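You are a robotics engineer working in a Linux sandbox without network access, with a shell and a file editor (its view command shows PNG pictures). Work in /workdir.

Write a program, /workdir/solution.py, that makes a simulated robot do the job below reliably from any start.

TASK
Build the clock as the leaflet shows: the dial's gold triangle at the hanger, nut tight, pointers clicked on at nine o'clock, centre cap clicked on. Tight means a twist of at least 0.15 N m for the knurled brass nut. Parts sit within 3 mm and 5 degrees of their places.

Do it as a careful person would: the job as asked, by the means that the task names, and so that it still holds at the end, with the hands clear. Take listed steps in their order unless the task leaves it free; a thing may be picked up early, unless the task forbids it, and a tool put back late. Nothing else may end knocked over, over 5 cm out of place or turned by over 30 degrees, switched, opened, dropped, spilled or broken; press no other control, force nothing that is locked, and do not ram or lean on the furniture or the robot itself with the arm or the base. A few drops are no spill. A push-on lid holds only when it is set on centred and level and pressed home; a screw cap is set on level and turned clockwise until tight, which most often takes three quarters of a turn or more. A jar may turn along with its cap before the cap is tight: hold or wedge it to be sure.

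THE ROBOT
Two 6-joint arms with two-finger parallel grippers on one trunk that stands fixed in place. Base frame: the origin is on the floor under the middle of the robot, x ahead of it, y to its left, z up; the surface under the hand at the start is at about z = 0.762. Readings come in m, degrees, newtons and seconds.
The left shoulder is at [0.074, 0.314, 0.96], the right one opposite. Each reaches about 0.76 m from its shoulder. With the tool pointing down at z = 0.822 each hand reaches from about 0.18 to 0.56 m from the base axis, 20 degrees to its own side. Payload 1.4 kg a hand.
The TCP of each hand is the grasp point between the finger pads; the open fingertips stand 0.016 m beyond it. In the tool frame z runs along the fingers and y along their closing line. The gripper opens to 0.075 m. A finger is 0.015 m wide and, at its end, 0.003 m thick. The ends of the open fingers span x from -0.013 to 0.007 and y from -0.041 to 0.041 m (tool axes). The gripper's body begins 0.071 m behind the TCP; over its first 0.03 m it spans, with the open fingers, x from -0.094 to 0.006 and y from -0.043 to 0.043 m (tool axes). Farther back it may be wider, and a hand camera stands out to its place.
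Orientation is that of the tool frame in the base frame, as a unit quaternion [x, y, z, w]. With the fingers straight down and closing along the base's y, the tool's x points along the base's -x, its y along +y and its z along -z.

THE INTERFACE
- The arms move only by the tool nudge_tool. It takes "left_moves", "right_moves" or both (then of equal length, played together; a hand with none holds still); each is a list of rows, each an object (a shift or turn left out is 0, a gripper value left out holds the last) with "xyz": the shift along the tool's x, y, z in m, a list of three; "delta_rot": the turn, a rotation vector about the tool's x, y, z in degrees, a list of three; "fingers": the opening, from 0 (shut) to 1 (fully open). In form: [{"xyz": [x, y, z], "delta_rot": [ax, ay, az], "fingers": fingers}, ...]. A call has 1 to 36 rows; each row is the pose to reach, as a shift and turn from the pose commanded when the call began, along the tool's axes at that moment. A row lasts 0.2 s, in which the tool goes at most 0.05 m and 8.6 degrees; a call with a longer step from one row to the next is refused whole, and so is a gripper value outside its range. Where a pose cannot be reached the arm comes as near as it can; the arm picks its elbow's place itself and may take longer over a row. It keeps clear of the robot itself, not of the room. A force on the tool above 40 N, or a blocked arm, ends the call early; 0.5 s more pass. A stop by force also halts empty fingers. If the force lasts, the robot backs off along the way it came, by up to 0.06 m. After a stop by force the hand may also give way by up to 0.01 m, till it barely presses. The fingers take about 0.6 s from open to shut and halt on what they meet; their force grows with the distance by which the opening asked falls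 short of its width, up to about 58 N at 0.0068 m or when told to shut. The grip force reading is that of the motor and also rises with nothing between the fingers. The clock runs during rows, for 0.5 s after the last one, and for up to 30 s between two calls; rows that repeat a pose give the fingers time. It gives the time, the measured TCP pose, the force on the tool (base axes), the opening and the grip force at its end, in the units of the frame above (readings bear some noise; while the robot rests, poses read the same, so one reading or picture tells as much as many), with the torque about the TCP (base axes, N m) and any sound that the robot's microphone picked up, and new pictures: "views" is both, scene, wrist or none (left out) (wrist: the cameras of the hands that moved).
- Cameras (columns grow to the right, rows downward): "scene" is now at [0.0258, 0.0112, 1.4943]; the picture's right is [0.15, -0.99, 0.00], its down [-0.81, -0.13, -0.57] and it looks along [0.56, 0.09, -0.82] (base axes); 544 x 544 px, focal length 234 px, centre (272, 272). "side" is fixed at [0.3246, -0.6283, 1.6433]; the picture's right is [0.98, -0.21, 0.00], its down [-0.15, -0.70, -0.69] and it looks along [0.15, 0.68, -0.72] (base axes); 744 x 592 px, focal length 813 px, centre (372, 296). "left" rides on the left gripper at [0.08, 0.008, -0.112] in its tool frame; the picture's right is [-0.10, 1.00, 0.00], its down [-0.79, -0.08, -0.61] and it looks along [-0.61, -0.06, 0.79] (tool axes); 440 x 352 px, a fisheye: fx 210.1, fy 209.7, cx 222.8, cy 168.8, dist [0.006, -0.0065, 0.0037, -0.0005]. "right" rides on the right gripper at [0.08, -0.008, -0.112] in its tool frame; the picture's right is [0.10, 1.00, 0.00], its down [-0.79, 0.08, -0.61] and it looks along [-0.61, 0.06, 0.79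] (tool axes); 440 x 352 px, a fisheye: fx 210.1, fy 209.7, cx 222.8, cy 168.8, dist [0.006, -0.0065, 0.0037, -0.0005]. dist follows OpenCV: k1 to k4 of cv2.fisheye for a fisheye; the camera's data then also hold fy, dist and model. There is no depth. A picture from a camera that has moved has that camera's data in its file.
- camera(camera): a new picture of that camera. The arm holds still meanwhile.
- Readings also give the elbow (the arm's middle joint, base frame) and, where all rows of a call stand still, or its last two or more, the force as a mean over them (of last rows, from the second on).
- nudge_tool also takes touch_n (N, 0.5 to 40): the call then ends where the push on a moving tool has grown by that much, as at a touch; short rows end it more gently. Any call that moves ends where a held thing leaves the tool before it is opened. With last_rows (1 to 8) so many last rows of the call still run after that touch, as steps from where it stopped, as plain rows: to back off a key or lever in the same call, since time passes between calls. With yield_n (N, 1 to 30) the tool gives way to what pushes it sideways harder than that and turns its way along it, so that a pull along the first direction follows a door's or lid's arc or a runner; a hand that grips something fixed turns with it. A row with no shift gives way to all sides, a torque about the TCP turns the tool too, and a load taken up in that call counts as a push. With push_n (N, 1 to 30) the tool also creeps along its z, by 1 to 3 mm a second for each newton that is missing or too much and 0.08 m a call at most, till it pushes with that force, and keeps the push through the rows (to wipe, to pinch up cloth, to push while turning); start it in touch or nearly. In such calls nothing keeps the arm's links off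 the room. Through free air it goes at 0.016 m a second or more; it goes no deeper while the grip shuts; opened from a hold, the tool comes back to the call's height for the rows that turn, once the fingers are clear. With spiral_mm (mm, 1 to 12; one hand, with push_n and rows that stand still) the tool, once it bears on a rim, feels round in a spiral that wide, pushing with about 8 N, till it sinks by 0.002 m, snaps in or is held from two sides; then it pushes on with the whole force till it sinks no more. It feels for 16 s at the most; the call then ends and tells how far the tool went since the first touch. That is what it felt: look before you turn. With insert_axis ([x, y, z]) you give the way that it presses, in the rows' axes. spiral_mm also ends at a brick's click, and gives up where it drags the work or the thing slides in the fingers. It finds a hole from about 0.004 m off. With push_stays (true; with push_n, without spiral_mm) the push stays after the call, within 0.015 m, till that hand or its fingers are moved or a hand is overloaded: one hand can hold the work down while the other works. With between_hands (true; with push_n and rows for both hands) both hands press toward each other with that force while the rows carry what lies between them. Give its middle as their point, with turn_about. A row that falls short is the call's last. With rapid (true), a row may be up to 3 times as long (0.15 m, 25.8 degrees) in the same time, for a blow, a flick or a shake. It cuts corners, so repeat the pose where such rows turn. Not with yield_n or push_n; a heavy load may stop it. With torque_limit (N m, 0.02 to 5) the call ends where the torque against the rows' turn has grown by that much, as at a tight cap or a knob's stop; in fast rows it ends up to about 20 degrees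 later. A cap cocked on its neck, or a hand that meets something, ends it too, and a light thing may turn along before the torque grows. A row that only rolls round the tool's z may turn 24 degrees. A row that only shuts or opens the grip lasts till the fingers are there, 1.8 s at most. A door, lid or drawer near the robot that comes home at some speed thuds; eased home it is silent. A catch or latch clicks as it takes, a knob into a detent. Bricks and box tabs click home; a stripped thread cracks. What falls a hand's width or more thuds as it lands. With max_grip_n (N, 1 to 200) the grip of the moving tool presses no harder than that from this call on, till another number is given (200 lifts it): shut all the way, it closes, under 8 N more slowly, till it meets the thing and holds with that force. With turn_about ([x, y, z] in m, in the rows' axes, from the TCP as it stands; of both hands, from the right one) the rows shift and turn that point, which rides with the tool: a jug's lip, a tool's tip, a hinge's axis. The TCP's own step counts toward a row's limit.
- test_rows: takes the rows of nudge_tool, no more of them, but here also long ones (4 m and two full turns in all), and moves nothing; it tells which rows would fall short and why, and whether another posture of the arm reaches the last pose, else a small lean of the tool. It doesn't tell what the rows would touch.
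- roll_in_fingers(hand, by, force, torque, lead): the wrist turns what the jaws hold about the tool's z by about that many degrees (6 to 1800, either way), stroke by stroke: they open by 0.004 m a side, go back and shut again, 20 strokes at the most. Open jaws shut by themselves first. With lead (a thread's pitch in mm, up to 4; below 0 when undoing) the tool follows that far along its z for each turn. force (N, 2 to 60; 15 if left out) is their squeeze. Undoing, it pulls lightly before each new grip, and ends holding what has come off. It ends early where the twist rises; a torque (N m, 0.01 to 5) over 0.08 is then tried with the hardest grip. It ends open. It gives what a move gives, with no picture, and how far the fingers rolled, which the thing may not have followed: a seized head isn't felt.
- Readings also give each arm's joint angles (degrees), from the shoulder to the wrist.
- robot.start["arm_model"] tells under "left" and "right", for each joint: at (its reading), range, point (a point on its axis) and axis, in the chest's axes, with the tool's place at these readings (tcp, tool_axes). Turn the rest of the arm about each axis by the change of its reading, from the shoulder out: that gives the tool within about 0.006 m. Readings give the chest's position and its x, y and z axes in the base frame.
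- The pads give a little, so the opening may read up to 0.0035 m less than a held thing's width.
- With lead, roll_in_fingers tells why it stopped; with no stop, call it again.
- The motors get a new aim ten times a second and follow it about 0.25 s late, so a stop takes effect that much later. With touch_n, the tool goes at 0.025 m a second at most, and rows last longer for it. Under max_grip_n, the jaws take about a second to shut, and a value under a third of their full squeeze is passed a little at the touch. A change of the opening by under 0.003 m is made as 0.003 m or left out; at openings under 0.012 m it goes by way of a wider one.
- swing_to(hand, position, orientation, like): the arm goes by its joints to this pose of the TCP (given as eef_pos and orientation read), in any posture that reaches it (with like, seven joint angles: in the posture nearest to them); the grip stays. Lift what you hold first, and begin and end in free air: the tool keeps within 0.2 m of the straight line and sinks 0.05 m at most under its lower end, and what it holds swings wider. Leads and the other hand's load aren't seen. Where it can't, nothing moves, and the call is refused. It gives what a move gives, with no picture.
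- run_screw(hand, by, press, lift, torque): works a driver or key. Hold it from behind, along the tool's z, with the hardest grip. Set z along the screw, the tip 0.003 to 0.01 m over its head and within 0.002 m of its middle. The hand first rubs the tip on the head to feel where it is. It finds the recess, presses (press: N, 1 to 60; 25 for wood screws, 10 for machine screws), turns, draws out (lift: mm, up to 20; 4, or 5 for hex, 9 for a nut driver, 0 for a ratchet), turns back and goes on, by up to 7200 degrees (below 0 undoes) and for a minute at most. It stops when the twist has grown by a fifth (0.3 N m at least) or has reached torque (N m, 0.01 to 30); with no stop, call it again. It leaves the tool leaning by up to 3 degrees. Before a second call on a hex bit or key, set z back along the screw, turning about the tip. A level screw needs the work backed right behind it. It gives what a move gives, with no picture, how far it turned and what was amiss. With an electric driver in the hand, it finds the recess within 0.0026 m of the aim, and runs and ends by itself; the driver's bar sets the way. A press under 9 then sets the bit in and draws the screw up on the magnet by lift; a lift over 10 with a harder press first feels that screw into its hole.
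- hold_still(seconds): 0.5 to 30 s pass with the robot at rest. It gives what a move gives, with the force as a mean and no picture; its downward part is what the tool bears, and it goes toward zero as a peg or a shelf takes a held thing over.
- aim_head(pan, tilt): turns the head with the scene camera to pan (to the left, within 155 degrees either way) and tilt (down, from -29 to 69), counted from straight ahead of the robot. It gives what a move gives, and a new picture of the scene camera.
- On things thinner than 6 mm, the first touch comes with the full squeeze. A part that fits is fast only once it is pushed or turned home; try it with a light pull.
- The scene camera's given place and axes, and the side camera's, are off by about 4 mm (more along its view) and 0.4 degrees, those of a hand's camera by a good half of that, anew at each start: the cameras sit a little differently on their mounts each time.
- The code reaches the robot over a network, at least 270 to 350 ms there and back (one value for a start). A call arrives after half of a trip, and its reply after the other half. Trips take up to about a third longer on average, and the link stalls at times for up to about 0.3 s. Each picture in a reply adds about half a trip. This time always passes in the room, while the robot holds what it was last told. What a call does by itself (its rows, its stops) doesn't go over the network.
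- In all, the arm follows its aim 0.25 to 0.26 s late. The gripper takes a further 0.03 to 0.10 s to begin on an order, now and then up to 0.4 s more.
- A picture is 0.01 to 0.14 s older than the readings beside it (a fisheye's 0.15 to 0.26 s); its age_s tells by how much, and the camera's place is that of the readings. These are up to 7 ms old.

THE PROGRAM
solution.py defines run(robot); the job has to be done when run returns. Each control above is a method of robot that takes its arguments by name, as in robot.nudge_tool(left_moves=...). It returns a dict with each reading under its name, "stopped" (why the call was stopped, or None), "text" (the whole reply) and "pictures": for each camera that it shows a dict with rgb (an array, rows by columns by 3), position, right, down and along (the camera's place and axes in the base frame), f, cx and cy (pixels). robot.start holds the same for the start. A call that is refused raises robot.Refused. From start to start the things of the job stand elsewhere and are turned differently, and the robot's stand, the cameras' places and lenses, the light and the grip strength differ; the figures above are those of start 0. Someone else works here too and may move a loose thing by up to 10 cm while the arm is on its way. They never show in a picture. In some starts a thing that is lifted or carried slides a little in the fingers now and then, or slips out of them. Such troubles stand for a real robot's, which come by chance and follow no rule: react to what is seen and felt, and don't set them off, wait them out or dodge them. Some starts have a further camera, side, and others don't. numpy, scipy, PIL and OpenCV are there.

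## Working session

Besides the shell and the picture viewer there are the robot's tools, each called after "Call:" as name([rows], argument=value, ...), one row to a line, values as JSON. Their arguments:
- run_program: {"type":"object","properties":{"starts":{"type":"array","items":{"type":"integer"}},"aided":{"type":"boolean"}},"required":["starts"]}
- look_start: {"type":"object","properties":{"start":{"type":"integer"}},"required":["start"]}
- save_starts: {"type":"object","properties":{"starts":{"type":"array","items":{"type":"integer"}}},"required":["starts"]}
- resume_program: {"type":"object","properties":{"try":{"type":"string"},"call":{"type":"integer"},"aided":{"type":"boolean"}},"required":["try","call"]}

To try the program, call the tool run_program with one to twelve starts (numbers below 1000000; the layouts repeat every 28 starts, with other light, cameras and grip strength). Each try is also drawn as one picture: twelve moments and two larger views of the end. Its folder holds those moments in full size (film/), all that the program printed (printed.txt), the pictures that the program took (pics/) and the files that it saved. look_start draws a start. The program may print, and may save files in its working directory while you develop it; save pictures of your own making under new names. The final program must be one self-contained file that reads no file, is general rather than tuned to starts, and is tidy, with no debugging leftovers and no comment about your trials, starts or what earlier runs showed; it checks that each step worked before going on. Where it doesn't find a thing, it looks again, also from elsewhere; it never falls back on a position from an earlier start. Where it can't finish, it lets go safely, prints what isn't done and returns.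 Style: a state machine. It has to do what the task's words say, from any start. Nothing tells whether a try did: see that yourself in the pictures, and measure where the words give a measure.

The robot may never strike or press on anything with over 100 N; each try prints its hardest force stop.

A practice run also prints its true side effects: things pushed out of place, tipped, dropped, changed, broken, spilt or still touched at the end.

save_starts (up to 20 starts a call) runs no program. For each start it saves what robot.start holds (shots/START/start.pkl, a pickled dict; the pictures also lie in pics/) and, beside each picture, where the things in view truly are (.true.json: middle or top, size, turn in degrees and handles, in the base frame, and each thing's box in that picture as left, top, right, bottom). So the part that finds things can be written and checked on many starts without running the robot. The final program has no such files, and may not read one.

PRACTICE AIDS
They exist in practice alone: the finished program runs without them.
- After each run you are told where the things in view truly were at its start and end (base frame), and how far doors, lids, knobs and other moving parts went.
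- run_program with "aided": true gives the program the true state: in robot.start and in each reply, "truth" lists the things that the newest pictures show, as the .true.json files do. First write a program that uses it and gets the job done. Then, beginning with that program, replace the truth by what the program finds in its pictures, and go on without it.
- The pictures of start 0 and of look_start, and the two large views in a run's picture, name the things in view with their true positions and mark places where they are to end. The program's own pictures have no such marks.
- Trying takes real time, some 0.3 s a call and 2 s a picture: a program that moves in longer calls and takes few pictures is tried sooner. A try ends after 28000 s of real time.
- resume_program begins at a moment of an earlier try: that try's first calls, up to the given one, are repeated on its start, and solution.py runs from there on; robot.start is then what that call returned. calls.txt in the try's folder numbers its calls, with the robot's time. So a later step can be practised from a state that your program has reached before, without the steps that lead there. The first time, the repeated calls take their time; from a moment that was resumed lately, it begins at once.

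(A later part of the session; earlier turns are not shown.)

```bash
cd /workdir && cat src/01_geometry.py src/02_solids.py src/04_survey.py
```

```text
"""Builds the poured clock: spacer, dial, washer, nut, hour pointer, minute pointer, cap.

The arms are soft and their readings are off by millimetres, so every fine move is
steered by the hand cameras: models of the things are fitted to the edges in each
picture, and short pulses on the joints take out what error is left.

Lengths are in metres, angles in degrees, and poses are 4 x 4 matrices.
"""
from collections import Counter
from contextlib import suppress
from dataclasses import dataclass
from functools import lru_cache

import cv2
import numpy as np
from scipy.ndimage import gaussian_filter1d
from scipy.spatial import ConvexHull
from scipy.spatial.transform import Rotation


class Trouble(Exception):
    """A step did not work out."""


class OutOfReach(Trouble):
    """An arm cannot take a pose."""


class NotSeen(Trouble):
    """A thing does not show where it was expected."""


class Stopped(Trouble):
    """The robot cut a move short."""


# ---------------------------------------------------------------- geometry

UP = np.array([0.0, 0.0, 1.0])
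ORIGIN = np.zeros(3)


def rotation(vector):
    """Matrix of a rotation vector given in radians."""
    return cv2.Rodrigues(np.array(vector, float))[0]


def rotation_vector(R):
    return Rotation.from_matrix(R).as_rotvec()


def about_y(degrees):
    return rotation([0, np.radians(degrees), 0])


def about_z(degrees):
    return rotation([0, 0, np.radians(degrees)])


def frame(place=ORIGIN, R=np.eye(3)):
    T = np.eye(4)
    T[:3, :3], T[:3, 3] = R, place
    return T


def inv(T):
    return frame(-T[:3, :3].T @ T[:3, 3], T[:3, :3].T)


def apply(T, points):
    return np.asarray(points) @ T[:3, :3].T + T[:3, 3]


def unit(v):
    return v / np.maximum(np.linalg.norm(v, axis=-1, keepdims=True), 1e-12)


def twist(A, B):
    """Shift and rotation vector that take pose B to pose A."""
    return np.r_[A[:3, 3] - B[:3, 3], rotation_vector(A[:3, :3] @ B[:3, :3].T)]


def shifted(T, step):
    """Pose T moved by a shift or by a twist."""
    R = rotation(step[3:]) @ T[:3, :3] if len(step) > 3 else T[:3, :3]
    return frame(T[:3, 3] + step[:3], R)


def turned(T, pivot, R):
    """Pose T turned by R about a point."""
    return frame(pivot - R @ pivot, R) @ T


def wrap(degrees):
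    return (degrees + 180) % 360 - 180


def heading(T):
    return np.degrees(np.arctan2(T[1, 0], T[0, 0]))


def slant(T):
    """Angle between the z axes of T and of the frame it is given in."""
    return np.degrees(np.arccos(np.clip(T[2, 2], -1, 1)))


def toward(azimuth):
    return about_z(azimuth)[:, 0]


def lean(azimuth, tilt):
    """Tool orientation: fingers down, then tilted to point along the azimuth."""
    return about_z(azimuth) @ about_y(-tilt) @ np.diag([-1.0, 1.0, -1.0])


# ---------------------------------------------------------------- shapes of the things

class Solid:
    """A convex body of one material."""

    def __init__(self, points, material):
        points = np.asarray(points, float)
        hull = ConvexHull(points)
        self.material = material
        self.middle = points.mean(0)
        self.size = np.linalg.norm(points - self.middle, axis=1).max()
        self.planes, face = np.unique(np.round(hull.equations, 7), axis=0, return_inverse=True)
        face = face.ravel()
        edges = np.array([(*np.delete(hull.simplices[i], k), face[i], face[j])
                          for i in range(len(face)) for k, j in enumerate(hull.neighbors[i])
                          if j > i and face[i] != face[j]])
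        self.starts, self.ends, self.faces = points[edges[:, 0]], points[edges[:, 1]], edges[:, 2:]

    def outline(self, eye, step):
        """Points on the outline seen from eye, step radians apart, with their outward normals."""
        facing = self.planes[:, :3] @ eye + self.planes[:, 3] > 0
        rim = facing[self.faces[:, 0]] != facing[self.faces[:, 1]]
        if not rim.any():
            return np.zeros((0, 3)), np.zeros((0, 3))
        a, b = self.starts[rim] - eye, self.ends[rim] - eye
        cross = np.cross(a, b)
        normals = unit(cross) * np.sign(np.sum(cross * (a + eye - self.middle), 1))[:, None]
        arcs = np.arctan2(np.linalg.norm(cross, axis=1), np.sum(a * b, 1))
        total = np.r_[0, np.cumsum(arcs)]
        along = np.arange(step / 2, total[-1], step)
        i = np.searchsorted(total, along) - 1
        share = (along - total[i]) / arcs[i]
        near = share * np.linalg.norm(a, axis=1)[i]
        share = near / (near + (1 - share) * np.linalg.norm(b, axis=1)[i])
        return eye + a[i] + (b[i] - a[i]) * share[:, None], normals[i]

    def hit(self, eye, rays):
        """Distance along each ray to the body, infinite for a miss."""
        distance = np.full(len(rays), np.inf)
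        near = np.linalg.norm(np.cross(rays, self.middle - eye), axis=1) < self.size
        slope = rays[near] @ self.planes[:, :3].T
        with np.errstate(divide='ignore', invalid='ignore'):
            t = -(self.planes[:, :3] @ eye + self.planes[:, 3]) / slope
        enter, leave = np.where(slope < 0, t, 0).max(1), np.where(slope >= 0, t, np.inf).min(1)
        distance[near] = np.where((enter < leave) & (enter > 0), enter, np.inf)
        return distance


def box(xs, ys, zs, material):
    return Solid([(x, y, z) for x in xs for y in ys for z in zs], material)


def lathe(profile, material, at=(0, 0), sides=32):
    """Body of revolution from a list of (radius, height)."""
    angles = np.arange(sides) * 2 * np.pi / sides
    grow = 2 / (1 + np.cos(np.pi / sides))
    return Solid([(at[0] + grow * r * np.cos(a), at[1] + grow * r * np.sin(a), z)
                  for r, z in profile for a in angles], material)


def disc(radius, bottom, top, material, at=(0, 0), sides=32):
    return lathe([(radius, bottom), (radius, top)], material, at, sides)


def rounded_block(half, radius, bottom, top, material):
    profile = [(radius, bottom), (radius, top - radius), (0.707 * radius, top - 0.293 * radius), (0, top)]
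    return Solid([(sx * (half - radius + r * np.cos(a)), sy * (half - radius + r * np.sin(a)), z)
                  for sx in (1, -1) for sy in (1, -1) for a in np.radians([0, 45, 90])
                  for r, z in profile], material)


def pointer(length, widest_at, half_width):
    blade = [(x, side * y, z) for x, y in ((0.006, 0.00286), (widest_at, half_width), (length, 0.0002))
             for side in (1, -1) for z in (0, 0.0024)]
    return [disc(0.008, 0, 0.0065, 'black'), Solid(blade, 'black')]


def board():
    return [box((-0.10, 0.10), (-0.12, 0.12), (-0.00005, 0), 'wood'),
            box((-0.09998, 0.09998), (-0.11998, 0.11998), (-0.0088, -0.00005), 'shaded wood')]


@lru_cache(None)
def gripper(opening):
    """Fingers (the first four bodies) and gripper body in the tool frame."""
    knuckle = [(0.006, 0, -0.0104), (0.006, 0.0075, -0.0104),
               (-0.0269, 0.0004, -0.0104), (-0.0269, 0.004, -0.0104)]
    tip = [(x, y, 0.016) for x in (0.006, -0.0063) for y in (0.00015, 0.00277)]
    root = [(0.009, 0.0208, -0.05), (0.009, 0.004, -0.05), (-0.05, 0.004, -0.05), (-0.05, 0.012, -0.05)]
    fingers = [Solid([(x, side * (opening / 2 + y), z) for x, y, z in knuckle + end], 'robot')
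               for side in (1, -1) for end in (tip, root)]
    wide = opening / 2 + 0.032
    return fingers + [box((-0.094, 0.010), (-wide, wide), (-0.07, -0.048), 'robot'),
                      box((-0.094, 0.012), (-0.055, 0.055), (-0.13, -0.06), 'robot')]


CORNER = np.array([0.006, 0.0, 0.016])   # lowest edge of the fingertips of a tilted tool

# The clock's frame: origin on top of the movement, z up the shaft, x toward the hanger.
MOVEMENT_TOP = 0.818
SHAFT_TOP = 0.042
BLOCK = box((-0.0422, 0.0422), (-0.0422, 0.0422), (-0.067, -0.007), 'wood')
MOVEMENT = rounded_block(0.0287, 0.0042, -0.007, 0.0002, 'black')
HANGER = box((0.028, 0.098), (-0.007, 0.007), (-0.005, -0.003), 'steel')
SHAFT = [lathe([(0.0039, 0), (0.0039, 0.0203), (0.0029, 0.0215)], 'brass', sides=20),
         disc(0.0029, 0.0215, 0.0295, 'white', sides=16),
         disc(0.0023, 0.0295, 0.0355, 'brass', sides=16),
         disc(0.0009, 0.0355, 0.042, 'steel', sides=12)]

# A board's frame: origin in the middle of its top.
BOARD_TOP = 0.7485
BOARD_HALF = (0.10, 0.12)
DIAL_STAND = disc(0.03, 0, 0.046, 'wood', at=(0.01, 0.04))

# A part's frame: origin in the middle of its foot, x toward its tip or its triangle.
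DIAL_RADIUS, DIAL_THICKNESS = 0.075, 0.0056
DIAL_DOTS = np.array([apply(frame(R=about_z(30 * hour)), [0.0632, 0, DIAL_THICKNESS])
                      for hour in range(1, 12)])
DOME = [(0.0065 * np.cos(a), 0.0066 + 0.0034 * np.sin(a)) for a in np.radians([0, 25, 50, 75, 89])]
SHAPES = {
    'spacer': [disc(0.016, 0, 0.004, 'black')],
    'dial': [disc(DIAL_RADIUS, 0, DIAL_THICKNESS, 'resin', sides=90)],
    'washer': [disc(0.011, 0, 0.002, 'brass')],
    'nut': [disc(0.0125, 0, 0.0075, 'brass')],
    'hour pointer': pointer(0.0437, 0.0267, 0.00675),
    'minute pointer': pointer(0.0625, 0.0397, 0.00486),
    'cap': [lathe([(0.0065, 0)] + DOME, 'brass', sides=24)],
}


# ---------------------------------------------------------------- finding things from the head

MAP_STEP = 0.003
MAP_X, MAP_Y = np.meshgrid(np.arange(0.25, 0.85, MAP_STEP), np.arange(-0.65, 0.70, MAP_STEP), indexing='ij')


def colour_maps(shot):
    """How much each pixel looks like wood, like the dial's resin and like black plastic."""
    red, _, blue = np.moveaxis(cv2.GaussianBlur(shot.rgb, (0, 0), 0.7), -1, 0)
    warmth = (red - blue) / (red + blue + 20)
    bright = shot.rgb.max(-1)
    return {'wood': np.clip((warmth - 0.04) / 0.06, 0, 1), 'resin': np.clip((-warmth - 0.05) / 0.1, 0, 1),
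            'black': np.clip((0.8 - bright / (cv2.blur(bright, (41, 41)) + 1)) / 0.2, 0, 1)}


def locate(shot, patches, near=None):
    """Level pose that best matches patches of (colour, height, weight, test of x and y); None if none does.

    With near, only places within a short push of that pose count.
    """
    maps = colour_maps(shot)
    allowed = True if near is None else np.hypot(MAP_X - near[0, 3], MAP_Y - near[1, 3]) < 0.2
    views = []
    for colour, height, _, _ in patches:
        pixels = shot.project(apply(inv(shot.pose), np.stack([MAP_X, MAP_Y, np.full_like(MAP_X, height)], -1)))
        views.append(sample(maps[colour], pixels) * shot.inside(pixels))
    grid = np.mgrid[-60:61, -60:61].transpose(1, 2, 0) * MAP_STEP
    best, found = 0.53 * sum(max(weight, 0) for _, _, weight, _ in patches), None
    for angle in np.arange(-45, 46, 3) + (0 if near is None else heading(near)):
        x, y = np.moveaxis(grid @ about_z(angle)[:2, :2], -1, 0)
        score = 0
        for view, (_, _, weight, test) in zip(views, patches):
            kernel = test(x, y).astype(np.float32)
            score = score + weight * cv2.filter2D(view, -1, kernel / kernel.sum(), borderType=cv2.BORDER_CONSTANT)
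        i = (score * allowed).argmax()
        if score.flat[i] > best:
            best, found = score.flat[i], frame([MAP_X.flat[i], MAP_Y.flat[i], 0], about_z(angle))
    return found


def rectangle(half_x, half_y, at=(0, 0), band=None):
    """Test for a rectangle, or for a band of this width just inside (below zero) or outside it."""
    def test(x, y):
        out = np.maximum(np.abs(x - at[0]) - half_x, np.abs(y - at[1]) - half_y)
        return out < 0 if band is None else (out > min(band, 0)) & (out < max(band, 0))
    return test


def circle(radius, at):
    return lambda x, y: np.hypot(x - at[0], y - at[1]) < radius


BOARD_PATCHES = [('wood', BOARD_TOP, 1, rectangle(*BOARD_HALF, band=-0.02)),
                 ('wood', BOARD_TOP, -1, rectangle(*BOARD_HALF, band=0.02))]
DIAL_PATCH = ('resin', BOARD_TOP + 0.052, 1, circle(DIAL_RADIUS, (0.01, 0.04)))
PATCHES = {
    'dial board': BOARD_PATCHES + [DIAL_PATCH],
    'pointer board': BOARD_PATCHES + [DIAL_PATCH[:2] + (-1, DIAL_PATCH[3])],
    'clock': [('black', MOVEMENT_TOP, 1, rectangle(0.027, 0.027)),
              ('black', MOVEMENT_TOP - 0.007, -1, rectangle(0.044, 0.044, band=-0.008)),
              ('wood', MOVEMENT_TOP - 0.037, 1, rectangle(0.017, 0.04, at=(-0.042, 0))),
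              ('wood', MOVEMENT_TOP - 0.037, -1, rectangle(0.07, 0.05, band=0.03))],
}
```

```bash
cd /workdir && cat src/03_pictures.py dev.py off.py build.sh
```

```text
# ---------------------------------------------------------------- pictures

COLOURS = {'table': (1, 1, 1), 'steel': (1, 1, 1), 'white': (1, 1, 1), 'wood': (1, 0.79, 0.5),
           'shaded wood': (1, 0.79, 0.5), 'brass': (1, 0.68, 0.12), 'resin': (0.15, 0.6, 0.72),
           'black': (0, 0, 0), 'robot': (0, 0, 0)}
MATERIALS = list(COLOURS)


def contrast(inside, outside):
    """Weights on red, green and blue that tell one material from another; zero if none do."""
    a, b = np.array(COLOURS[inside], float), np.array(COLOURS[outside], float)
    if (inside, outside) == ('wood', 'shaded wood'):
        return np.array([0.7, 0.3, 0])
    if (inside, outside) == ('shaded wood', 'table'):
        return np.array([0, 0, -1.0])
    if outside == 'robot' or np.allclose(a, b):
        return np.zeros(3)
    if not a.any() or not b.any():
        return unit(a) - unit(b)
    if {inside, outside} == {'brass', 'resin'}:
        return np.array([0.6, 0.15, -0.75]) * (1 if inside == 'brass' else -1)
    if 'resin' in (inside, outside):
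        return np.array([-1.0 if inside == 'resin' else 1.0, 0, 0])
    return unit(a - (a @ unit(b)) * unit(b))


CONTRAST = np.array([[contrast(a, b) for b in MATERIALS] for a in MATERIALS])


class Shot:
    """A picture with its camera model; colours are balanced on a part known to be grey."""

    def __init__(self, picture):
        rgb = np.asarray(picture['rgb'], np.float32)
        self.dist = picture.get('dist')
        self.focal = np.array([picture['f'], picture.get('fy', picture['f'])])
        self.centre = np.array([picture['cx'], picture['cy']]) - 0.5
        u, _, vt = np.linalg.svd(np.array([picture['right'], picture['down'], picture['along']]).T)
        self.pose = frame(picture['position'], u @ vt)
        if self.dist is None:
            grey = np.median(rgb[136:-136, 136:-136].reshape(-1, 3), 0)
        else:
            grey = rgb[285:345, 170:270].reshape(-1, 3).mean(0)   # the gripper's body
        self.rgb = rgb * (grey.mean() / np.maximum(grey, 1)).astype(np.float32)
        self.light = 255 * (self.rgb / 255) ** 2.2

    def bend(self, angle):
        return 1 + sum(k * angle ** (2 * i + 2) for i, k in enumerate(self.dist))

    def project(self, X):
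        """Pixels of points given in the camera's frame."""
        if self.dist is None:
            return X[..., :2] / np.maximum(X[..., 2:], 1e-3) * self.focal + self.centre
        radius = np.maximum(np.hypot(X[..., 0], X[..., 1]), 1e-12)
        angle = np.arctan2(radius, X[..., 2])
        return X[..., :2] * (angle * self.bend(angle) / radius)[..., None] * self.focal + self.centre

    def ray(self, pixel):
        flat = (pixel - self.centre) / self.focal
        if self.dist is None:
            return unit(np.r_[flat, 1])
        angle = radius = np.linalg.norm(flat)
        for _ in range(5):
            angle = radius / self.bend(angle)
        return np.r_[unit(flat) * np.sin(angle), np.cos(angle)]

    def inside(self, pixels, margin=4):
        within = ((pixels > margin) & (pixels < np.array(self.rgb.shape[1::-1]) - 1 - margin)).all(-1)
        if self.dist is not None:
            within &= np.linalg.norm(pixels - self.centre, axis=-1) < 222 - margin
        return within


def sample(image, pixels):
    """Interpolated values of an image at a two-dimensional array of pixels."""
    pixels = pixels.astype(np.float32)
    return cv2.remap(image, pixels[..., 0], pixels[..., 1], cv2.INTER_LINEAR, borderMode=cv2.BORDER_REPLICATE)


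def placed(bodies, T):
    """Bodies, each with its pose, moved by T."""
    return [(solid, T @ pose) for solid, pose in bodies]


def at_origin(solids):
    return [(solid, np.eye(4)) for solid in solids]


def cast(bodies, rays):
    """First body (in the camera's frame) on each ray, -1 for none, and its distance."""
    distances = np.array([solid.hit(inv(T)[:3, 3], rays @ T[:3, :3]) for solid, T in bodies])
    nearest = distances.min(0)
    return np.where(np.isfinite(nearest), distances.argmin(0), -1), nearest


def visible_edges(shot, bodies, T, others, spacing=2.0):
    """Outline points of a model that should show as clear edges, with normals, colour weights and owners."""
    pixel = 1 / shot.focal[0]
    points, normals, owners = [], [], []
    for i, (solid, pose) in enumerate(bodies):
        p, n = solid.outline(inv(T @ pose)[:3, 3], spacing * pixel * (1 if solid.size < 0.04 else 1.5))
        points.append(apply(pose, p))
        normals.append(n @ pose[:3, :3].T)
        owners.append(np.full(len(p), i))
    points, normals, owners = np.vstack(points), np.vstack(normals), np.concatenate(owners)
    keep = shot.inside(shot.project(apply(T, points)))
    points, normals, owners = points[keep], normals[keep], owners[keep]
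    scene = placed(bodies, T) + list(others)
    materials = np.array([MATERIALS.index(solid.material) for solid, _ in scene] + [MATERIALS.index('table')])
    rays, outward = unit(apply(T, points)), normals @ T[:3, :3].T
    hits = cast(scene, unit(np.vstack([rays + outward * pixel * k for k in (-0.3, -2, 0.4, 2)])))[0].reshape(4, -1)
    seen = materials[hits]
    weights = CONTRAST[materials[owners], seen[2]]
    keep = (hits[0] == owners) & (seen[1] == materials[owners]) & (seen[2] == seen[3]) & weights.any(1)
    return points[keep], normals[keep], weights[keep], owners[keep]


def picture_normals(shot, T, points, normals):
    X, outward = apply(T, points), normals @ T[:3, :3].T
    pixels = shot.project(X)
    tangent = unit(shot.project(X + 1e-4 * np.cross(unit(X), outward)) - pixels)
    across = np.c_[-tangent[:, 1], tangent[:, 0]]
    return pixels, across * np.sign(np.sum(across * (shot.project(X + 1e-4 * outward) - pixels), 1))[:, None]


def find_edges(shot, pixels, across, weights, reach):
    """Offset and strength of the best edge along each normal; its exact place is read in linear light."""
    steps = np.arange(-reach - 2, reach + 2.01, 0.5)
    lines = pixels[:, None] + across[:, None] * steps[None, :, None]
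    along = np.c_[-across[:, 1], across[:, 0]][:, None]

    def slopes(image):
        profile = sum(np.einsum('ntc,nc->nt', sample(image, lines + k * along), weights) for k in (-0.7, 0, 0.7))
        return -2 * gaussian_filter1d(profile / 3, 1.3, axis=1, order=1, mode='nearest')

    strength, slope = slopes(shot.rgb), slopes(shot.light)
    score = strength * np.exp(-0.5 * (steps / (1.5 * reach)) ** 2)
    score[:, :3] = score[:, -3:] = -1e9
    i, row = score.argmax(1), np.arange(len(pixels))
    strength = strength[row, i]
    for _ in range(3):
        climb = (slope[row, i + 1] > slope[row, i]).astype(int) - (slope[row, i - 1] > slope[row, i])
        i = np.clip(i + climb, 2, len(steps) - 3)
    a, b, c = slope[row, i - 1], slope[row, i], slope[row, i + 1]
    offset = steps[i] + 0.25 * np.clip((a - c) / np.minimum(a - 2 * b + c, -1e-6), -1, 1)
    return offset, np.where((b >= a) & (b >= c), strength, 0)


def find_dots(shot, dots, T, others, reach):
    """The gold dots that show, and their middles in the picture."""
    pixels = shot.project(apply(T, dots))
    clear = shot.inside(pixels, 8)
    for step in ([1, 0, 0], [-1, 0, 0], [0, 1, 0], [0, -1, 0]):
        X = apply(T, dots + 0.005 * np.array(step))
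        clear &= cast(others, unit(X))[1] > np.linalg.norm(X, axis=1)
    spread = np.stack([shot.project(apply(T, dots + step)) - pixels for step in np.eye(3)[:2] * 0.004], -1)
    shape = np.linalg.inv(spread @ spread.transpose(0, 2, 1) + 4 * np.eye(2))
    grid = np.mgrid[-8:8.1:0.5, -8:8.1:0.5].reshape(2, -1).T
    window = np.clip(3 - 2 * np.einsum('gi,nij,gj->ng', grid, shape, grid), 0, 1)
    for mask in [np.linalg.norm(grid, axis=1) < reach + 2] + [window] * 3:
        gold = np.maximum(sample(shot.rgb, pixels[:, None] + grid) @ [0.4, 0.6, -1] - 4, 0)
        weight = gold ** 1.5 * mask
        pixels = pixels + weight @ grid / (weight.sum(1)[:, None] + 1e-6)
    clear &= gold[:, len(grid) // 2] > 10
    return dots[clear], pixels[clear]


def search(shot, bodies, T, others, degrees):
    """Pose within some degrees of the view whose outline lies best on the picture's edges."""
    points, normals, weights, _ = visible_edges(shot, bodies, T, others, spacing=4)
    if len(points) < 10:
        return T
    across = picture_normals(shot, T, points, normals)[1]
    smooth = cv2.GaussianBlur(shot.rgb, (0, 0), 1.5)
    middle = apply(T, points).mean(0)
    count = int(np.radians(degrees) * shot.focal[0] / 2)
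    shifts = np.mgrid[-count:count + 1, -count:count + 1].reshape(2, -1).T * 2.0
    best, found = -np.inf, T
    for roll in np.radians(np.linspace(-degrees, degrees, 7)):
        for scale in (0.94, 1, 1.06):
            tried = shifted(turned(T, ORIGIN, rotation(unit(middle) * roll)), middle * (scale - 1))
            pixels = shot.project(apply(tried, points))
            inner, outer = (sample(smooth, pixels + k * across + shifts[:, None]) for k in (-2, 2))
            scores = np.tanh(np.einsum('snc,nc->sn', inner - outer, weights) / 15).mean(1)
            if scores.max() > best:
                best, centre = scores.max(), pixels.mean(0)
                swing = np.cross(shot.ray(centre), shot.ray(centre + shifts[scores.argmax()]))
                found = turned(tried, ORIGIN, rotation(swing))
    return found


def belief(shift, degrees, axes=np.eye(3)):
    """Information matrix of a pose known to these standard deviations along and about the axes."""
    deviations = np.r_[np.broadcast_to(shift, 3), np.radians(np.broadcast_to(degrees, 3))]
    both = np.kron(np.eye(2), axes)
    return both @ np.diag(deviations ** -2.0) @ both.T


class Fit:
    """The pose of a model in the camera's frame, fitted to a picture's edges from a first guess.

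    prior is the belief in the guess, about pivot; share is the part of the outline that was found.
    """

    def __init__(self, shot, bodies, guess, others, prior, pivot=None, reaches=(6, 4, 2.5, 2, 2), dots=None):
        self.pose, self.share, self.found, self.owners = guess, 0.0, np.zeros(0, bool), np.zeros(0, int)
        self.information = prior
        pivot = guess[:3, 3] if pivot is None else pivot
        for reach in reaches:
            points, normals, weights, owners = visible_edges(shot, bodies, self.pose, others)
            if len(points) < 6:
                return
            pixels, across = picture_normals(shot, self.pose, points, normals)
            offset, strength = find_edges(shot, pixels, across, weights, reach)
            goals, trust = pixels + across * offset[:, None], np.clip((strength - 1.5) / 4, 0, 1)
            if dots is not None:
                shown, middles = find_dots(shot, dots, self.pose, placed(bodies[1:], self.pose) + others, reach)
                points, goals = np.vstack([points, shown, shown]), np.vstack([goals, middles, middles])
                across = np.vstack([across, np.repeat(np.eye(2), len(shown), 0)])
                trust, owners = np.r_[trust, [6] * 2 * len(shown)], np.r_[owners, [-1] * 2 * len(shown)]
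            for scale in (reach, reach / 2, max(reach / 3, 0.8), max(reach / 4, 0.8)):
                X = apply(self.pose, points)
                pixels = shot.project(X)
                misses = np.sum((goals - pixels) * across, 1)
                slopes = np.stack([np.sum((shot.project(X + 1e-5 * e) - pixels) * across, 1)
                                   for e in np.eye(3)], 1) / 1e-5
                J = np.c_[slopes, np.cross(X - pivot, slopes)]
                weight = 4 * trust / (1 + (misses / scale) ** 2) ** 2
                moved = self.pose @ inv(guess)
                drift = np.r_[apply(moved, pivot) - pivot, rotation_vector(moved[:3, :3])]
                self.information = J.T @ (J * weight[:, None]) + prior
                step = np.linalg.solve(self.information, J.T @ (weight * misses) - prior @ drift)
                self.pose = shifted(turned(self.pose, pivot, rotation(step[3:])), step[:3])
        misses = np.sum((goals - shot.project(apply(self.pose, points))) * across, 1)
        self.points, self.owners, self.found = points, owners, (np.abs(misses) < 1) & (trust > 0.3)
        self.share = self.found.mean()


def triangle_angle(shot, T):
    """Where the gold triangle lies on a dial at pose T (camera's frame), and how well the pattern matches."""
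    angles, radii = np.radians(np.arange(0, 360, 0.5)), np.arange(0.052, 0.074, 0.001)[:, None]
    x, y = radii * np.cos(angles), radii * np.sin(angles)
    pixels = shot.project(apply(T, np.stack([x, y, np.full_like(x, DIAL_THICKNESS)], -1)))
    colours = sample(shot.rgb, pixels)
    gold = np.clip(6 * (colours[..., 0] - colours[..., 2]) / (colours.sum(-1) + 30), 0, 1) * shot.inside(pixels)
    pattern = np.clip(((x - 0.0535) * 0.55 - np.abs(y)) / 0.001 + 0.5, 0, 1)
    for hour, (dx, dy, _) in enumerate(DIAL_DOTS, 1):
        pattern += np.exp(-((x - dx) ** 2 + (y - dy) ** 2) / (2 * (0.002 if hour % 3 else 0.003) ** 2))
    pattern -= pattern.mean(1, keepdims=True)
    match = np.fft.irfft((np.fft.rfft(gold) * np.conj(np.fft.rfft(pattern))).sum(0))
    return wrap(np.degrees(angles[match.argmax()])), match.max() / (pattern ** 2).sum()

"""dev harness: logs, overlays, pickles"""
import sys,pickle,glob,time,traceback,os
sys.path.insert(0,'/workdir')
import clock as C
from clock import *
np.set_printoptions(precision=1,suppress=True,linewidth=190)
S=dict(calls=0,job=None,verbose=False,draw=True,stop=None,reply=None,pics=0)
import builtins
say=builtins.print
def print(*a,**k):
    if not S.get('file'): return say(*a)
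    with open('log.txt','a') as f: say(*a,file=f)
def both(*a): print(*a); S.get('file') and not str(a[0]).endswith(': done') and say(*a)
C.print=both
def mm(x): return np.r_[x[:3]*1e3,np.degrees(x[3:])]
def wrapm(cls,name):
    def deco(f):
        old=getattr(cls,name)
        setattr(cls,name,lambda self,*a,**k:f(old,self,*a,**k))
    return deco
C.World.__getstate__=lambda s:{k:v for k,v in s.__dict__.items() if k!='robot'}
_ids={id(s):(n,i) for n,ss in list(SHAPES.items())+[('SHAFT',SHAFT)] for i,s in enumerate(ss)}
class P(pickle.Pickler):
    def persistent_id(s,o): return _ids.get(id(o)) if isinstance(o,Solid) else None
class U(pickle.Unpickler):
    def persistent_load(s,p): return (SHAFT if p[0]=='SHAFT' else SHAPES[p[0]])[p[1]]
@wrapm(C.World,'call')
def _(old,w,control,**k):
    r=old(w,control,**k); S['calls']+=1
    if r.get('pictures'): S['pics']+=1
    if 'clock' in r: S['reply']=r
    if r.get('truth'): S['truth']={**S.get('truth',{}),**{t['name']:(S['calls'],t) for t in r['truth']}}
    if r.get('stopped'): print('   STOP',S['calls'],r['stopped'])
    if r.get('heard'): print('   HEARD',S['calls'],r['heard'])
    for key in r:
        if key not in w.robot.start and key not in('stopped','pictures','truth') and 'allow' not in key and 'mean' not in key and 'so far' not in key and 'camera' not in key and 'taken' not in key and key!='heard': print('   +',S['calls'],key,r[key])
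    return r
def truth(*names):
    for n,(c,t) in S.get('truth',{}).items():
        if any(x in n for x in names) and c>=S['calls']-1 and 'board' not in n and 'centre' in t: print('      T',n[-12:],np.array(t['centre'])*1e3,'yaw',t.get('yaw'),'tilt',t.get('tilt'),t.get('foot_top_z'))
def overlay(shot,fit,tag,others=()):
    if not S['draw']: return
    s=2; im=cv2.resize(shot.rgb,None,fx=s,fy=s,interpolation=cv2.INTER_CUBIC).clip(0,255).astype(np.uint8)
    if hasattr(fit,'points'):
        for u,g in zip(shot.project(apply(fit.pose,fit.points)),fit.found): cv2.circle(im,tuple(np.round((u+.5)*s-.5).astype(int)),1,(0,255,0) if g else (255,0,0),-1)
    cv2.imwrite(f'd{S["calls"]:04d}_{tag}.jpg',im[:,:,::-1],[1,80])
@wrapm(C.Fit,'__init__')
def _(old,f,shot,*a,**k): old(f,shot,*a,**k); S['fit']=f
@wrapm(C.World,'sight')
def _(old,w,arm,thing,span=0,learn=True):
    before=inv(thing.pose)@arm.pose
    try: shot,fit=old(w,arm,thing,span,learn)
    except NotSeen: overlay(S['shot'],S['fit'],'FAIL'); raise
    if learn or fit.share<.6: overlay(shot,fit,thing.name.split()[0])
    if learn or fit.share<.6: print(f'   sight {S["calls"]} {arm.side[0]} {thing.name[:5]} {fit.share:.2f} n{len(fit.found)} jump',mm(twist(inv(thing.pose)@arm.pose,before)))
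    if learn and thing.dots() is not None:
        print('      dial %.1f'%heading(inv(w.hanger.pose)@w.clock.pose),'tri %.1f %.2f'%triangle_angle(shot,fit.pose@thing.parts['dial']),'dots',(fit.owners<0).sum()//2,(fit.found&(fit.owners<0)).sum()//2,'| T',*['%s %s %s %s'%(k,S['truth'][n][1].get('yaw'),S['truth'][n][1].get('tilt'),np.array(S['truth'][n][1]['centre'])*1e3) for k,n in(('d','poured clock dial'),('n','knurled brass nut'),('w','brass washer'),('m','clock movement')) if S.get('truth',{}).get(n,(0,))[0]==S['calls']])
    return shot,fit
@wrapm(C.Arm,'shoot')
def _(old,a): S['shot']=old(a); return S['shot']
@wrapm(C.World,'measure')
def _(old,w,arm,shot,solids,pose,*a,**k):
    T,share=old(w,arm,shot,solids,pose,*a,**k); n=_ids[id(solids[0])][0]
    if n!='dial' or 'dots' in k:
        overlay(shot,S['fit'],'m_'+n.split()[0]); X=inv(w.clock.pose)@T
        if n!='dial' or not S.get('inpulse'): print(f'   measure {S["calls"]} {n} {share:.2f} n{len(S["fit"].found)} d',mm(twist(T,pose)),'at',X[:3,3]*1e3,'hd %.1f sl %.1f'%(heading(X),slant(X))); truth({'cap':'centre cap','nut':'brass nut'}.get(n,n))
    return T,share
@wrapm(C.Arm,'pulse')
def _(old,a,shift,az,point,look,joints):
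    p0=apply(a.pose,point); S['inpulse']=1
    try: old(a,shift,az,point,look,joints)
    finally: S['inpulse']=0
    p=apply(a.pose,point); F=about_z(az); sh=a.world.clock.pose[:3,3]
    if S['verbose']: print('      pulse',S['calls'],'want',shift*1e3,'got',(p-p0)@F*1e3,*(('at',(p-sh)@F*1e3) if np.linalg.norm((p-sh)[:2])<.03 else ()),'kick',np.round(a.kicks[joints][:,list(joints)].ravel()*100).astype(int),'%.2f'%S['fit'].share)
@wrapm(C.Arm,'servo')
def _(old,a,point,goal,look,az,*b,**k):
    c=S['calls']; e=(goal-apply(a.pose,point))@about_z(az)*1e3
    try: old(a,point,goal,look,az,*b,**k)
    finally: print('   servo',(S['calls']-c)//2,'err',e,'->',(goal-apply(a.pose,point))@about_z(az)*1e3,'J3 %.0f'%a.q[2])
@wrapm(C.Moves,'lower')
def _(old,j,arm,*a,**k):
    c=S['calls']
    try: old(j,arm,*a,**k)
    finally: X=inv(j.clock.pose)@arm.pose@arm.load; print('   lowered',j.name,(S['calls']-c)//2,X[:3,3]*1e3,'hd %.1f'%heading(X),'q',arm.q,arm.side,'open %.1f'%(arm.opening*1e3))
@wrapm(C.Moves,'sink')
def _(old,j,aim,where,*a):
    r=old(j,aim,where,*a); print('   sink aim',aim*1e3,'end',where()*1e3,'touches',len(r)); truth({'cap':'centre cap','nut':'brass nut'}.get(j.name,j.name)); return r
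@wrapm(C.Arm,'play')
def _(old,a,*b,**k):
    try: old(a,*b,**k)
    finally:
        if S.get('state')=='press': print('      press',S['calls'],'F',np.array(S['reply'][a.side+'_force']),'strain',a.command-a.q,'open %.1f'%(a.opening*1e3))
@wrapm(C.Moves,'plan')
def _(old,j,arm): r=old(j,arm); print('   plan',arm.side,np.array(r)); return r
@wrapm(C.Moves,'go_to_nut')
def _(old,j): r=old(j); print('   sweep',j.arm.side,np.array(j.strokes)); return r
@wrapm(C.Moves,'rub')
def _(old,j,arm,by): print('   rub %.1f from %.1f'%(by,j.dial_angle)); old(j,arm,by)
@wrapm(C.Thing,'share_of')
def _(old,t,n,fit): r=old(t,n,fit); print('      shown %.2f'%r); return r
@wrapm(C.Moves,'find')
def _(old,j,wanted,**k):
    old(j,wanted,**k)
    for n in wanted: T=j.world.things[n].pose; print('   found',n,T[:3,3]*1e3,'%.0f'%heading(T))
@wrapm(C.Moves,'turn')
def _(old,j,arm,by,**k):
    t0=arm.torque[2]; h0=heading(arm.pose)
    try: old(j,arm,by,**k)
    finally: print('   stroke',S['calls'],'torque %.2f -> %.2f'%(t0,arm.torque[2]),'F',np.array(S['reply'][arm.side+'_force']),'grip',S['reply'][arm.side+'_grip_force'],'turn %.1f of %.1f'%(wrap(heading(arm.pose)-h0),by),'open %.1f'%(arm.opening*1e3),k)
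class Stop(Exception): pass
@wrapm(C.Job,'step')
def _(old,j,state):
    tag=state+'_'+j.name.split()[0]; S['job']=j; S['state']=state
    if S.pop('first',None): return S['begin']
    if state not in('choose','done'):
        with open(f'j{S["calls"]:04d}_{tag}.pkl','wb') as f: P(f).dump(j)
        print(f'== {tag} call {S["calls"]} pics {S["pics"]} t {S["reply"]["clock"] if S["reply"] else 0} real {time.time()-S["t0"]:.0f}')
    if S['stop'] and tag.startswith(S['stop']): raise Stop
    if time.time()-S['t0']>S.get('limit',1e9): raise Stop
    return old(j,state)
def load(run,call,robot=None):
    j=U(open(sorted(glob.glob(f'/workdir/runs/{run}*/j{call:04d}_*.pkl'),key=os.path.getmtime)[-1],'rb')).load(); j.world.robot=robot; S['calls']=call; return j
def go(robot,run=None,call=0,state=None,**k):
    S['file']=True; S.update(k); S['t0']=time.time()
    j=load(run,call,robot) if run else Job(robot)
    if state: S['first']=True; S['begin']=state
    try: j.run()
    except Stop: pass
    except Exception: both(traceback.format_exc())
    both('END call',S['calls'],'pics',S['pics'],'real %.0f'%(time.time()-S['t0']),'cpu %.0f'%time.process_time()); return j
"""offline access to run pictures"""
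import sys,json,glob,re,pickle,cv2,numpy as np
sys.path.insert(0,'/workdir')
np.set_printoptions(precision=1,suppress=True,linewidth=200)
_c={}
def raw(run,c):
    D=glob.glob(f'/workdir/runs/{run}')[0]
    if D not in _c:
        cs=[int(l.split()[0]) for l in open(D+'/calls.txt') if l.split()[-1] in('camera','aim_head')]
        ps=sorted((p for p in glob.glob(D+'/pics/*.png') if '/000_' not in p),key=lambda p:int(p.split('/')[-1].split('_')[0]))
        _c[D]=dict(zip(cs[::-1],ps[::-1]))
    p=_c[D][c]; d=json.load(open(p.replace('.png','.json'))); d['rgb']=cv2.imread(p)[:,:,::-1].copy(); d['side']=p.split('_')[-1][:-4]; return d
def states(run):
    return sorted((int(re.search(r'/j(\d+)_',p)[1]),p.split('/')[-1][6:-4]) for p in glob.glob(f'/workdir/runs/{run}/j*.pkl'))
def sights(run):
    out=[];st=''
    for l in open(f'/workdir/runs/{run}/log.txt'):
        if l.startswith('=='): st=l.split()[1]
        m=re.match(r'\s+(sight|measure) (\d+) (\w+) +(\w+)',l)
        if m: out.append((st,m[1],int(m[2]),m[3],m[4]))
    return out
def draw(shot,fit,name,C,s=2):
    im=cv2.resize(shot.rgb,None,fx=s,fy=s,interpolation=cv2.INTER_CUBIC).clip(0,255).astype(np.uint8)
    for u,g in zip(shot.project(C.apply(fit.pose,fit.points)),fit.found): cv2.circle(im,tuple(np.round((u+.5)*s-.5).astype(int)),1,(0,255,0) if g else (255,0,0),-1)
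    cv2.imwrite(name,im[:,:,::-1])
#!/bin/bash
# build.sh [dev]
cd /workdir; cat src/0*.py > clock.py
if [ "$1" = final ]; then cp clock.py solution.py; fi
```

```bash
cd /workdir && for s in 5 6 7 10 19; do echo "--- $s"; awk '/== press_/{p=1} /== release|== recover/{p=0} p' runs/031_start$s/log.txt | cut -c1-150; done
```

```text
--- 5
== press_hour call 887 pics 354 t 1354.5 real 2519
      press 888 F [0.8 1.9 6.4] strain [0.1 2.2 1.8 3.  0.4 0.1] open 14.8
      press 889 F [ 1.7  0.9 10.2] strain [0.1 4.1 2.9 5.7 0.8 0.1] open 14.8
      press 890 F [-0.6  0.6 13.5] strain [0.1 5.5 3.8 7.7 1.1 0.1] open 14.8
      press 891 F [-1.2 -1.7 14.5] strain [ 0.1  6.5  4.2  6.7  1.4 -0.1] open 14.8
      press 892 F [-2.3 -0.5 18.7] strain [ 0.   7.4  4.5  5.4  1.5 -0.2] open 14.8
   HEARD 893 snap
      press 893 F [-3.9 -1.1 20.9] strain [ 0.   8.4  4.3  5.   1.8 -0.3] open 14.8
      press 894 F [-4.1 -2.5 -2.7] strain [ 0.2  0.4 -0.9  0.8  0.2  0.1] open 14.8
== press_minute call 958 pics 383 t 1448.1 real 2680
      press 959 F [0.5 0.2 4.6] strain [-0.1  2.4  1.3  3.3  0.2 -0.1] open 14.4
      press 960 F [-1.1  0.2  8.4] strain [-0.1  4.2  2.5  6.   0.4 -0.1] open 14.4
      press 961 F [ 0.2  1.3 12.6] strain [-0.1  5.7  3.4  7.8  0.4 -0.1] open 14.4
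   HEARD 962 snap
      press 962 F [-1.3  0.5 17.7] strain [-0.1  6.6  3.6  7.4  0.5 -0.1] open 14.4
      press 963 F [-3.2 -2.1 -2.9] strain [-0.   0.1 -0.5  0.2  0.2 -0.1] open 14.4
== press_cap call 1049 pics 422 t 1571.8 real 2882
      press 1050 F [0.2 0.8 5.8] strain [ 0.1  2.1  1.3  3.1 -0.1 -0.5] open 11.3
      press 1051 F [1.7 0.  9.4] strain [ 0.1  3.8  2.5  5.5  0.  -0.7] open 11.3
      press 1052 F [ 1.4  0.3 14.7] strain [-0.   5.2  3.3  7.2 -0.  -0.8] open 11.3
      press 1053 F [ 1.  -0.2 16.2] strain [ 0.1  6.1  3.8  7.4  0.  -0.8] open 11.3
      press 1054 F [-1.3  1.5 18.2] strain [ 0.   7.   3.9  6.1  0.1 -0.8] open 11.3
   HEARD 1055 snap
      press 1055 F [-3.   1.5 20. ] strain [-0.   7.8  4.2  5.8  0.  -0.8] open 11.3
      press 1056 F [-1.2  0.7 -0.3] strain [ 0.2 -0.  -0.3  0.5 -0.2 -0.7] open 11.3
--- 6
== press_hour call 902 pics 371 t 1314.3 real 2703
      press 903 F [0.3 1.2 6.7] strain [0.1 2.2 1.7 2.9 0.6 0.2] open 14.8
      press 904 F [ 1.1  0.7 10.4] strain [-0.1  4.1  2.9  5.5  0.9  0.2] open 14.8
      press 905 F [ 0.9  0.  14. ] strain [-0.   5.6  3.8  7.3  1.1  0.1] open 14.8
      press 906 F [-2.  -1.1 15.7] strain [0.  6.6 4.1 6.3 1.4 0. ] open 14.8
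   HEARD 907 snap
      press 907 F [-1.1 -1.1 18.8] strain [ 0.   7.5  4.2  6.2  1.7 -0.1] open 14.8
      press 908 F [-3.2 -1.4  0.2] strain [ 0.2 -0.1 -0.1  0.3  0.2  0.2] open 14.8
== press_minute call 970 pics 399 t 1402.4 real 2869
      press 971 F [ 0.3 -0.2  3.8] strain [-0.1  2.2  1.5  3.1  0.1 -0.1] open 14.8
      press 972 F [-1.7 -1.2  8.3] strain [-0.1  4.1  2.7  5.8  0.2 -0.1] open 14.8
      press 973 F [-3.3 -2.2 13. ] strain [-0.1  5.5  3.8  7.4  0.3 -0.1] open 14.8
      press 974 F [-0.8 -0.5 15.6] strain [-0.1  6.4  4.3  6.7  0.3 -0.1] open 14.4
   HEARD 975 snap
      press 975 F [-3.4 -3.1 18.2] strain [-0.1  7.3  4.5  5.3  0.3 -0.1] open 14.4
      press 976 F [-1.8 -1.1 -0.1] strain [ 0.  -0.2  0.2 -0.1  0.2 -0.1] open 14.4
== press_cap call 1111 pics 464 t 1563.2 real 3265
      press 1112 F [1.3 1.2 8.2] strain [-0.1  2.3  1.4  3.4  0.  -0.1] open 11.5
      press 1113 F [ 1.1  2.2 11.8] strain [-0.1  4.2  2.5  6.2  0.1 -0.1] open 11.5
   HEARD 1114 snap
      press 1114 F [-1.  -0.6 14.5] strain [-0.   5.7  3.3  8.3  0.2 -0.1] open 11.5
      press 1115 F [-1.7 -2.3  0. ] strain [-0.1  0.1 -0.4  0.3  0.  -0.1] open 11.5
--- 7
== press_hour call 905 pics 336 t 1405.3 real 2468
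      press 906 F [3.2 1.3 4.9] strain [-0.   2.4  1.   3.6  0.2 -0.1] open 14.8
      press 907 F [-0.8  0.   7.9] strain [ 0.   4.4  2.2  6.1  0.4 -0. ] open 14.8
      press 908 F [ 0.  -0.5 12.9] strain [-0.   5.9  3.1  7.9  0.6 -0. ] open 14.8
      press 909 F [-1.9 -0.4 14.5] strain [ 0.   6.9  3.4  7.   0.8 -0.1] open 14.8
   HEARD 910 snap
      press 910 F [-2.1 -1.6 17.5] strain [-0.   7.8  3.7  5.7  0.9 -0.2] open 14.8
      press 911 F [ 1.  -0.6  1. ] strain [ 0.   0.2 -1.   1.1 -0.  -0. ] open 14.8
== press_minute call 989 pics 372 t 1508.7 real 2641
      press 990 F [0.  1.2 5.4] strain [-0.   2.4  1.4  3.5 -0.1 -0.1] open 14.6
      press 991 F [ 2.   1.3 10.7] strain [-0.1  4.4  2.5  6.4 -0.1 -0. ] open 14.6
   HEARD 992 snap
      press 992 F [ 1.3  0.7 16.2] strain [-0.   6.   3.1  8.9  0.  -0. ] open 14.6
      press 993 F [-2.7 -1.8 -0.1] strain [ 0.   0.  -0.3  0.3 -0.  -0.1] open 14.6
== press_cap call 1048 pics 396 t 1585.0 real 2780
      press 1049 F [ 1.3 -0.7  4.9] strain [-0.   2.4  1.4  3.6  0.1 -0.1] open 11.6
      press 1050 F [ 0.9  1.1 11.8] strain [-0.1  4.4  2.5  6.7  0.1 -0. ] open 11.6
      press 1051 F [ 0.3  0.8 13.9] strain [-0.1  5.9  3.3  7.9  0.2 -0. ] open 11.6
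   HEARD 1052 snap
      press 1052 F [-0.7  0.  16.9] strain [-0.1  6.9  3.4  7.4  0.1 -0. ] open 11.6
      press 1053 F [-1.2 -1.5  0.7] strain [-0.1  0.1 -0.5  0.5  0.  -0.1] open 11.6
--- 10
== press_hour call 803 pics 307 t 1291.1 real 2349
      press 804 F [0.5 0.3 4.7] strain [-0.   2.3  1.5  3.1  0.5 -0.1] open 14.7
      press 805 F [-1.  -0.6  8. ] strain [-0.   4.3  2.7  5.7  0.7 -0.1] open 14.7
      press 806 F [-1.9  0.1 12.9] strain [-0.1  5.8  3.7  7.6  0.9 -0. ] open 14.7
   HEARD 807 snap
      press 807 F [-2.6 -1.4 16.1] strain [-0.1  6.8  3.8  7.1  1.1 -0.1] open 14.7
      press 808 F [-0.5  0.   1. ] strain [-0.  -0.1 -0.2  0.1  0.1 -0.1] open 14.7
== press_minute call 890 pics 345 t 1404.0 real 2522
      press 891 F [-0.5  0.8  6.1] strain [-0.1  2.4  1.5  3.6  0.1  0.1] open 14.3
      press 892 F [-1.  -0.2  9.5] strain [-0.   4.3  2.7  6.3  0.2  0.1] open 14.3
      press 893 F [ 0.  -0.3 13.6] strain [-0.1  5.9  3.6  8.3  0.1  0.1] open 14.3
      press 894 F [-1.  -0.8 15.9] strain [-0.1  6.8  3.8  6.7  0.1  0.1] open 14.3
   HEARD 895 snap
      press 895 F [-4.2 -2.  19. ] strain [-0.1  7.8  4.   5.2  0.2 -0. ] open 14.3
      press 896 F [-1.9 -1.  -0.1] strain [-0.   0.2 -0.7  0.7  0.1 -0. ] open 14.3
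== press_cap call 959 pics 373 t 1496.0 real 2700
      press 960 F [1.1 2.1 3.4] strain [-0.1  2.4  1.4  3.3  0.1  0. ] open 11.5
      press 961 F [1.8 0.5 8.6] strain [-0.1  4.4  2.5  6.3  0.2  0. ] open 11.5
      press 962 F [-0.2  0.4 12.9] strain [-0.1  5.9  3.5  8.2  0.2  0. ] open 11.5
      press 963 F [-1.1 -0.9 15.7] strain [-0.1  6.8  3.7  6.5  0.3  0. ] open 11.5
   HEARD 964 snap
      press 964 F [-4.8 -3.7 18.6] strain [-0.1  7.7  4.1  5.1  0.3 -0.1] open 11.5
      press 965 F [-1.  -0.5  0.8] strain [-0.   0.4 -1.2  1.1 -0.  -0. ] open 11.5
--- 19
== press_hour call 742 pics 286 t 1176.7 real 2181
      press 743 F [2.3 2.3 8.7] strain [-0.1  2.5  1.1  4.7  0.1 -0.1] open 14.8
      press 744 F [-0.3  0.5 10.8] strain [-0.1  4.5  2.3  8.1  0.3  0. ] open 14.8
      press 745 F [-0.3  0.2 15.9] strain [-0.1  6.   3.   9.   0.4 -0. ] open 14.8
      press 746 F [-3.2 -1.8 16.1] strain [-0.1  6.9  3.3  7.2  0.5 -0.1] open 14.8
      press 747 F [-6.  -2.9 18. ] strain [-0.1  7.8  3.6  5.6  0.6 -0.2] open 14.8
      press 748 F [-4.9 -4.5 21.7] strain [-0.1  8.9  3.9  5.   0.8 -0.3] open 14.8
   HEARD 749 snap
      press 749 F [-6.4 -3.5 23.5] strain [-0.1  9.9  4.2  5.5  1.  -0.2] open 14.8
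      press 750 F [-3.1 -2.3 -3.7] strain [-0.   0.6 -1.7  1.4  0.2 -0.1] open 14.8
== press_minute call 804 pics 310 t 1261.9 real 2337
      press 805 F [2.5 2.7 6.5] strain [-0.   2.4  1.5  4.5  0.2 -0. ] open 14.5
      press 806 F [ 0.3  1.8 11.1] strain [-0.   4.6  2.6  8.3  0.2 -0. ] open 14.5
   STOP 807 stopped in row 3 (right hand): the arm was blocked; the commanded pose is now the measured one
   + 807 stopped in row 3 (right hand) the arm was blocked; the commanded pose is now the measured one
      press 807 F [-0.9 -1.2  3.6] strain [0. 0. 0. 0. 0. 0.] open 14.5
   STOP 808 stopped in row 5 (right hand): the arm was blocked; the commanded pose is now the measured one
   + 808 stopped in row 5 (right hand) the arm was blocked; the commanded pose is now the measured one
      press 808 F [-1.3 -0.3  4.3] strain [0. 0. 0. 0. 0. 0.] open 14.5
   HEARD 809 snap
      press 809 F [-5.5 -4.4 19.1] strain [-0.1  7.8  3.5  6.1  0.3 -0.1] open 14.5
      press 810 F [-2.9 -3.6 -2.4] strain [-0.  -0.  -0.3  0.3  0.3 -0.1] open 14.5
== press_cap call 1277 pics 529 t 1855.2 real 3229
      press 1278 F [ 0.1 -0.3  5.4] strain [-0.2  2.   1.4  3.   0.  -0.2] open 11.3
      press 1279 F [ 0.6 -1.4 12.9] strain [-0.1  3.7  2.4  5.7  0.  -0.3] open 11.3
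      press 1280 F [ 0.6 -1.  15.7] strain [-0.2  5.   3.3  7.5  0.1 -0.4] open 11.3
   HEARD 1281 snap
      press 1281 F [-1.3 -1.2 18.5] strain [-0.1  5.8  3.6  7.7  0.2 -0.6] open 11.3
      press 1282 F [-3.2 -0.9  4.7] strain [-0.1 -0.  -0.3  0.4  0.  -0.6] open 11.3
```

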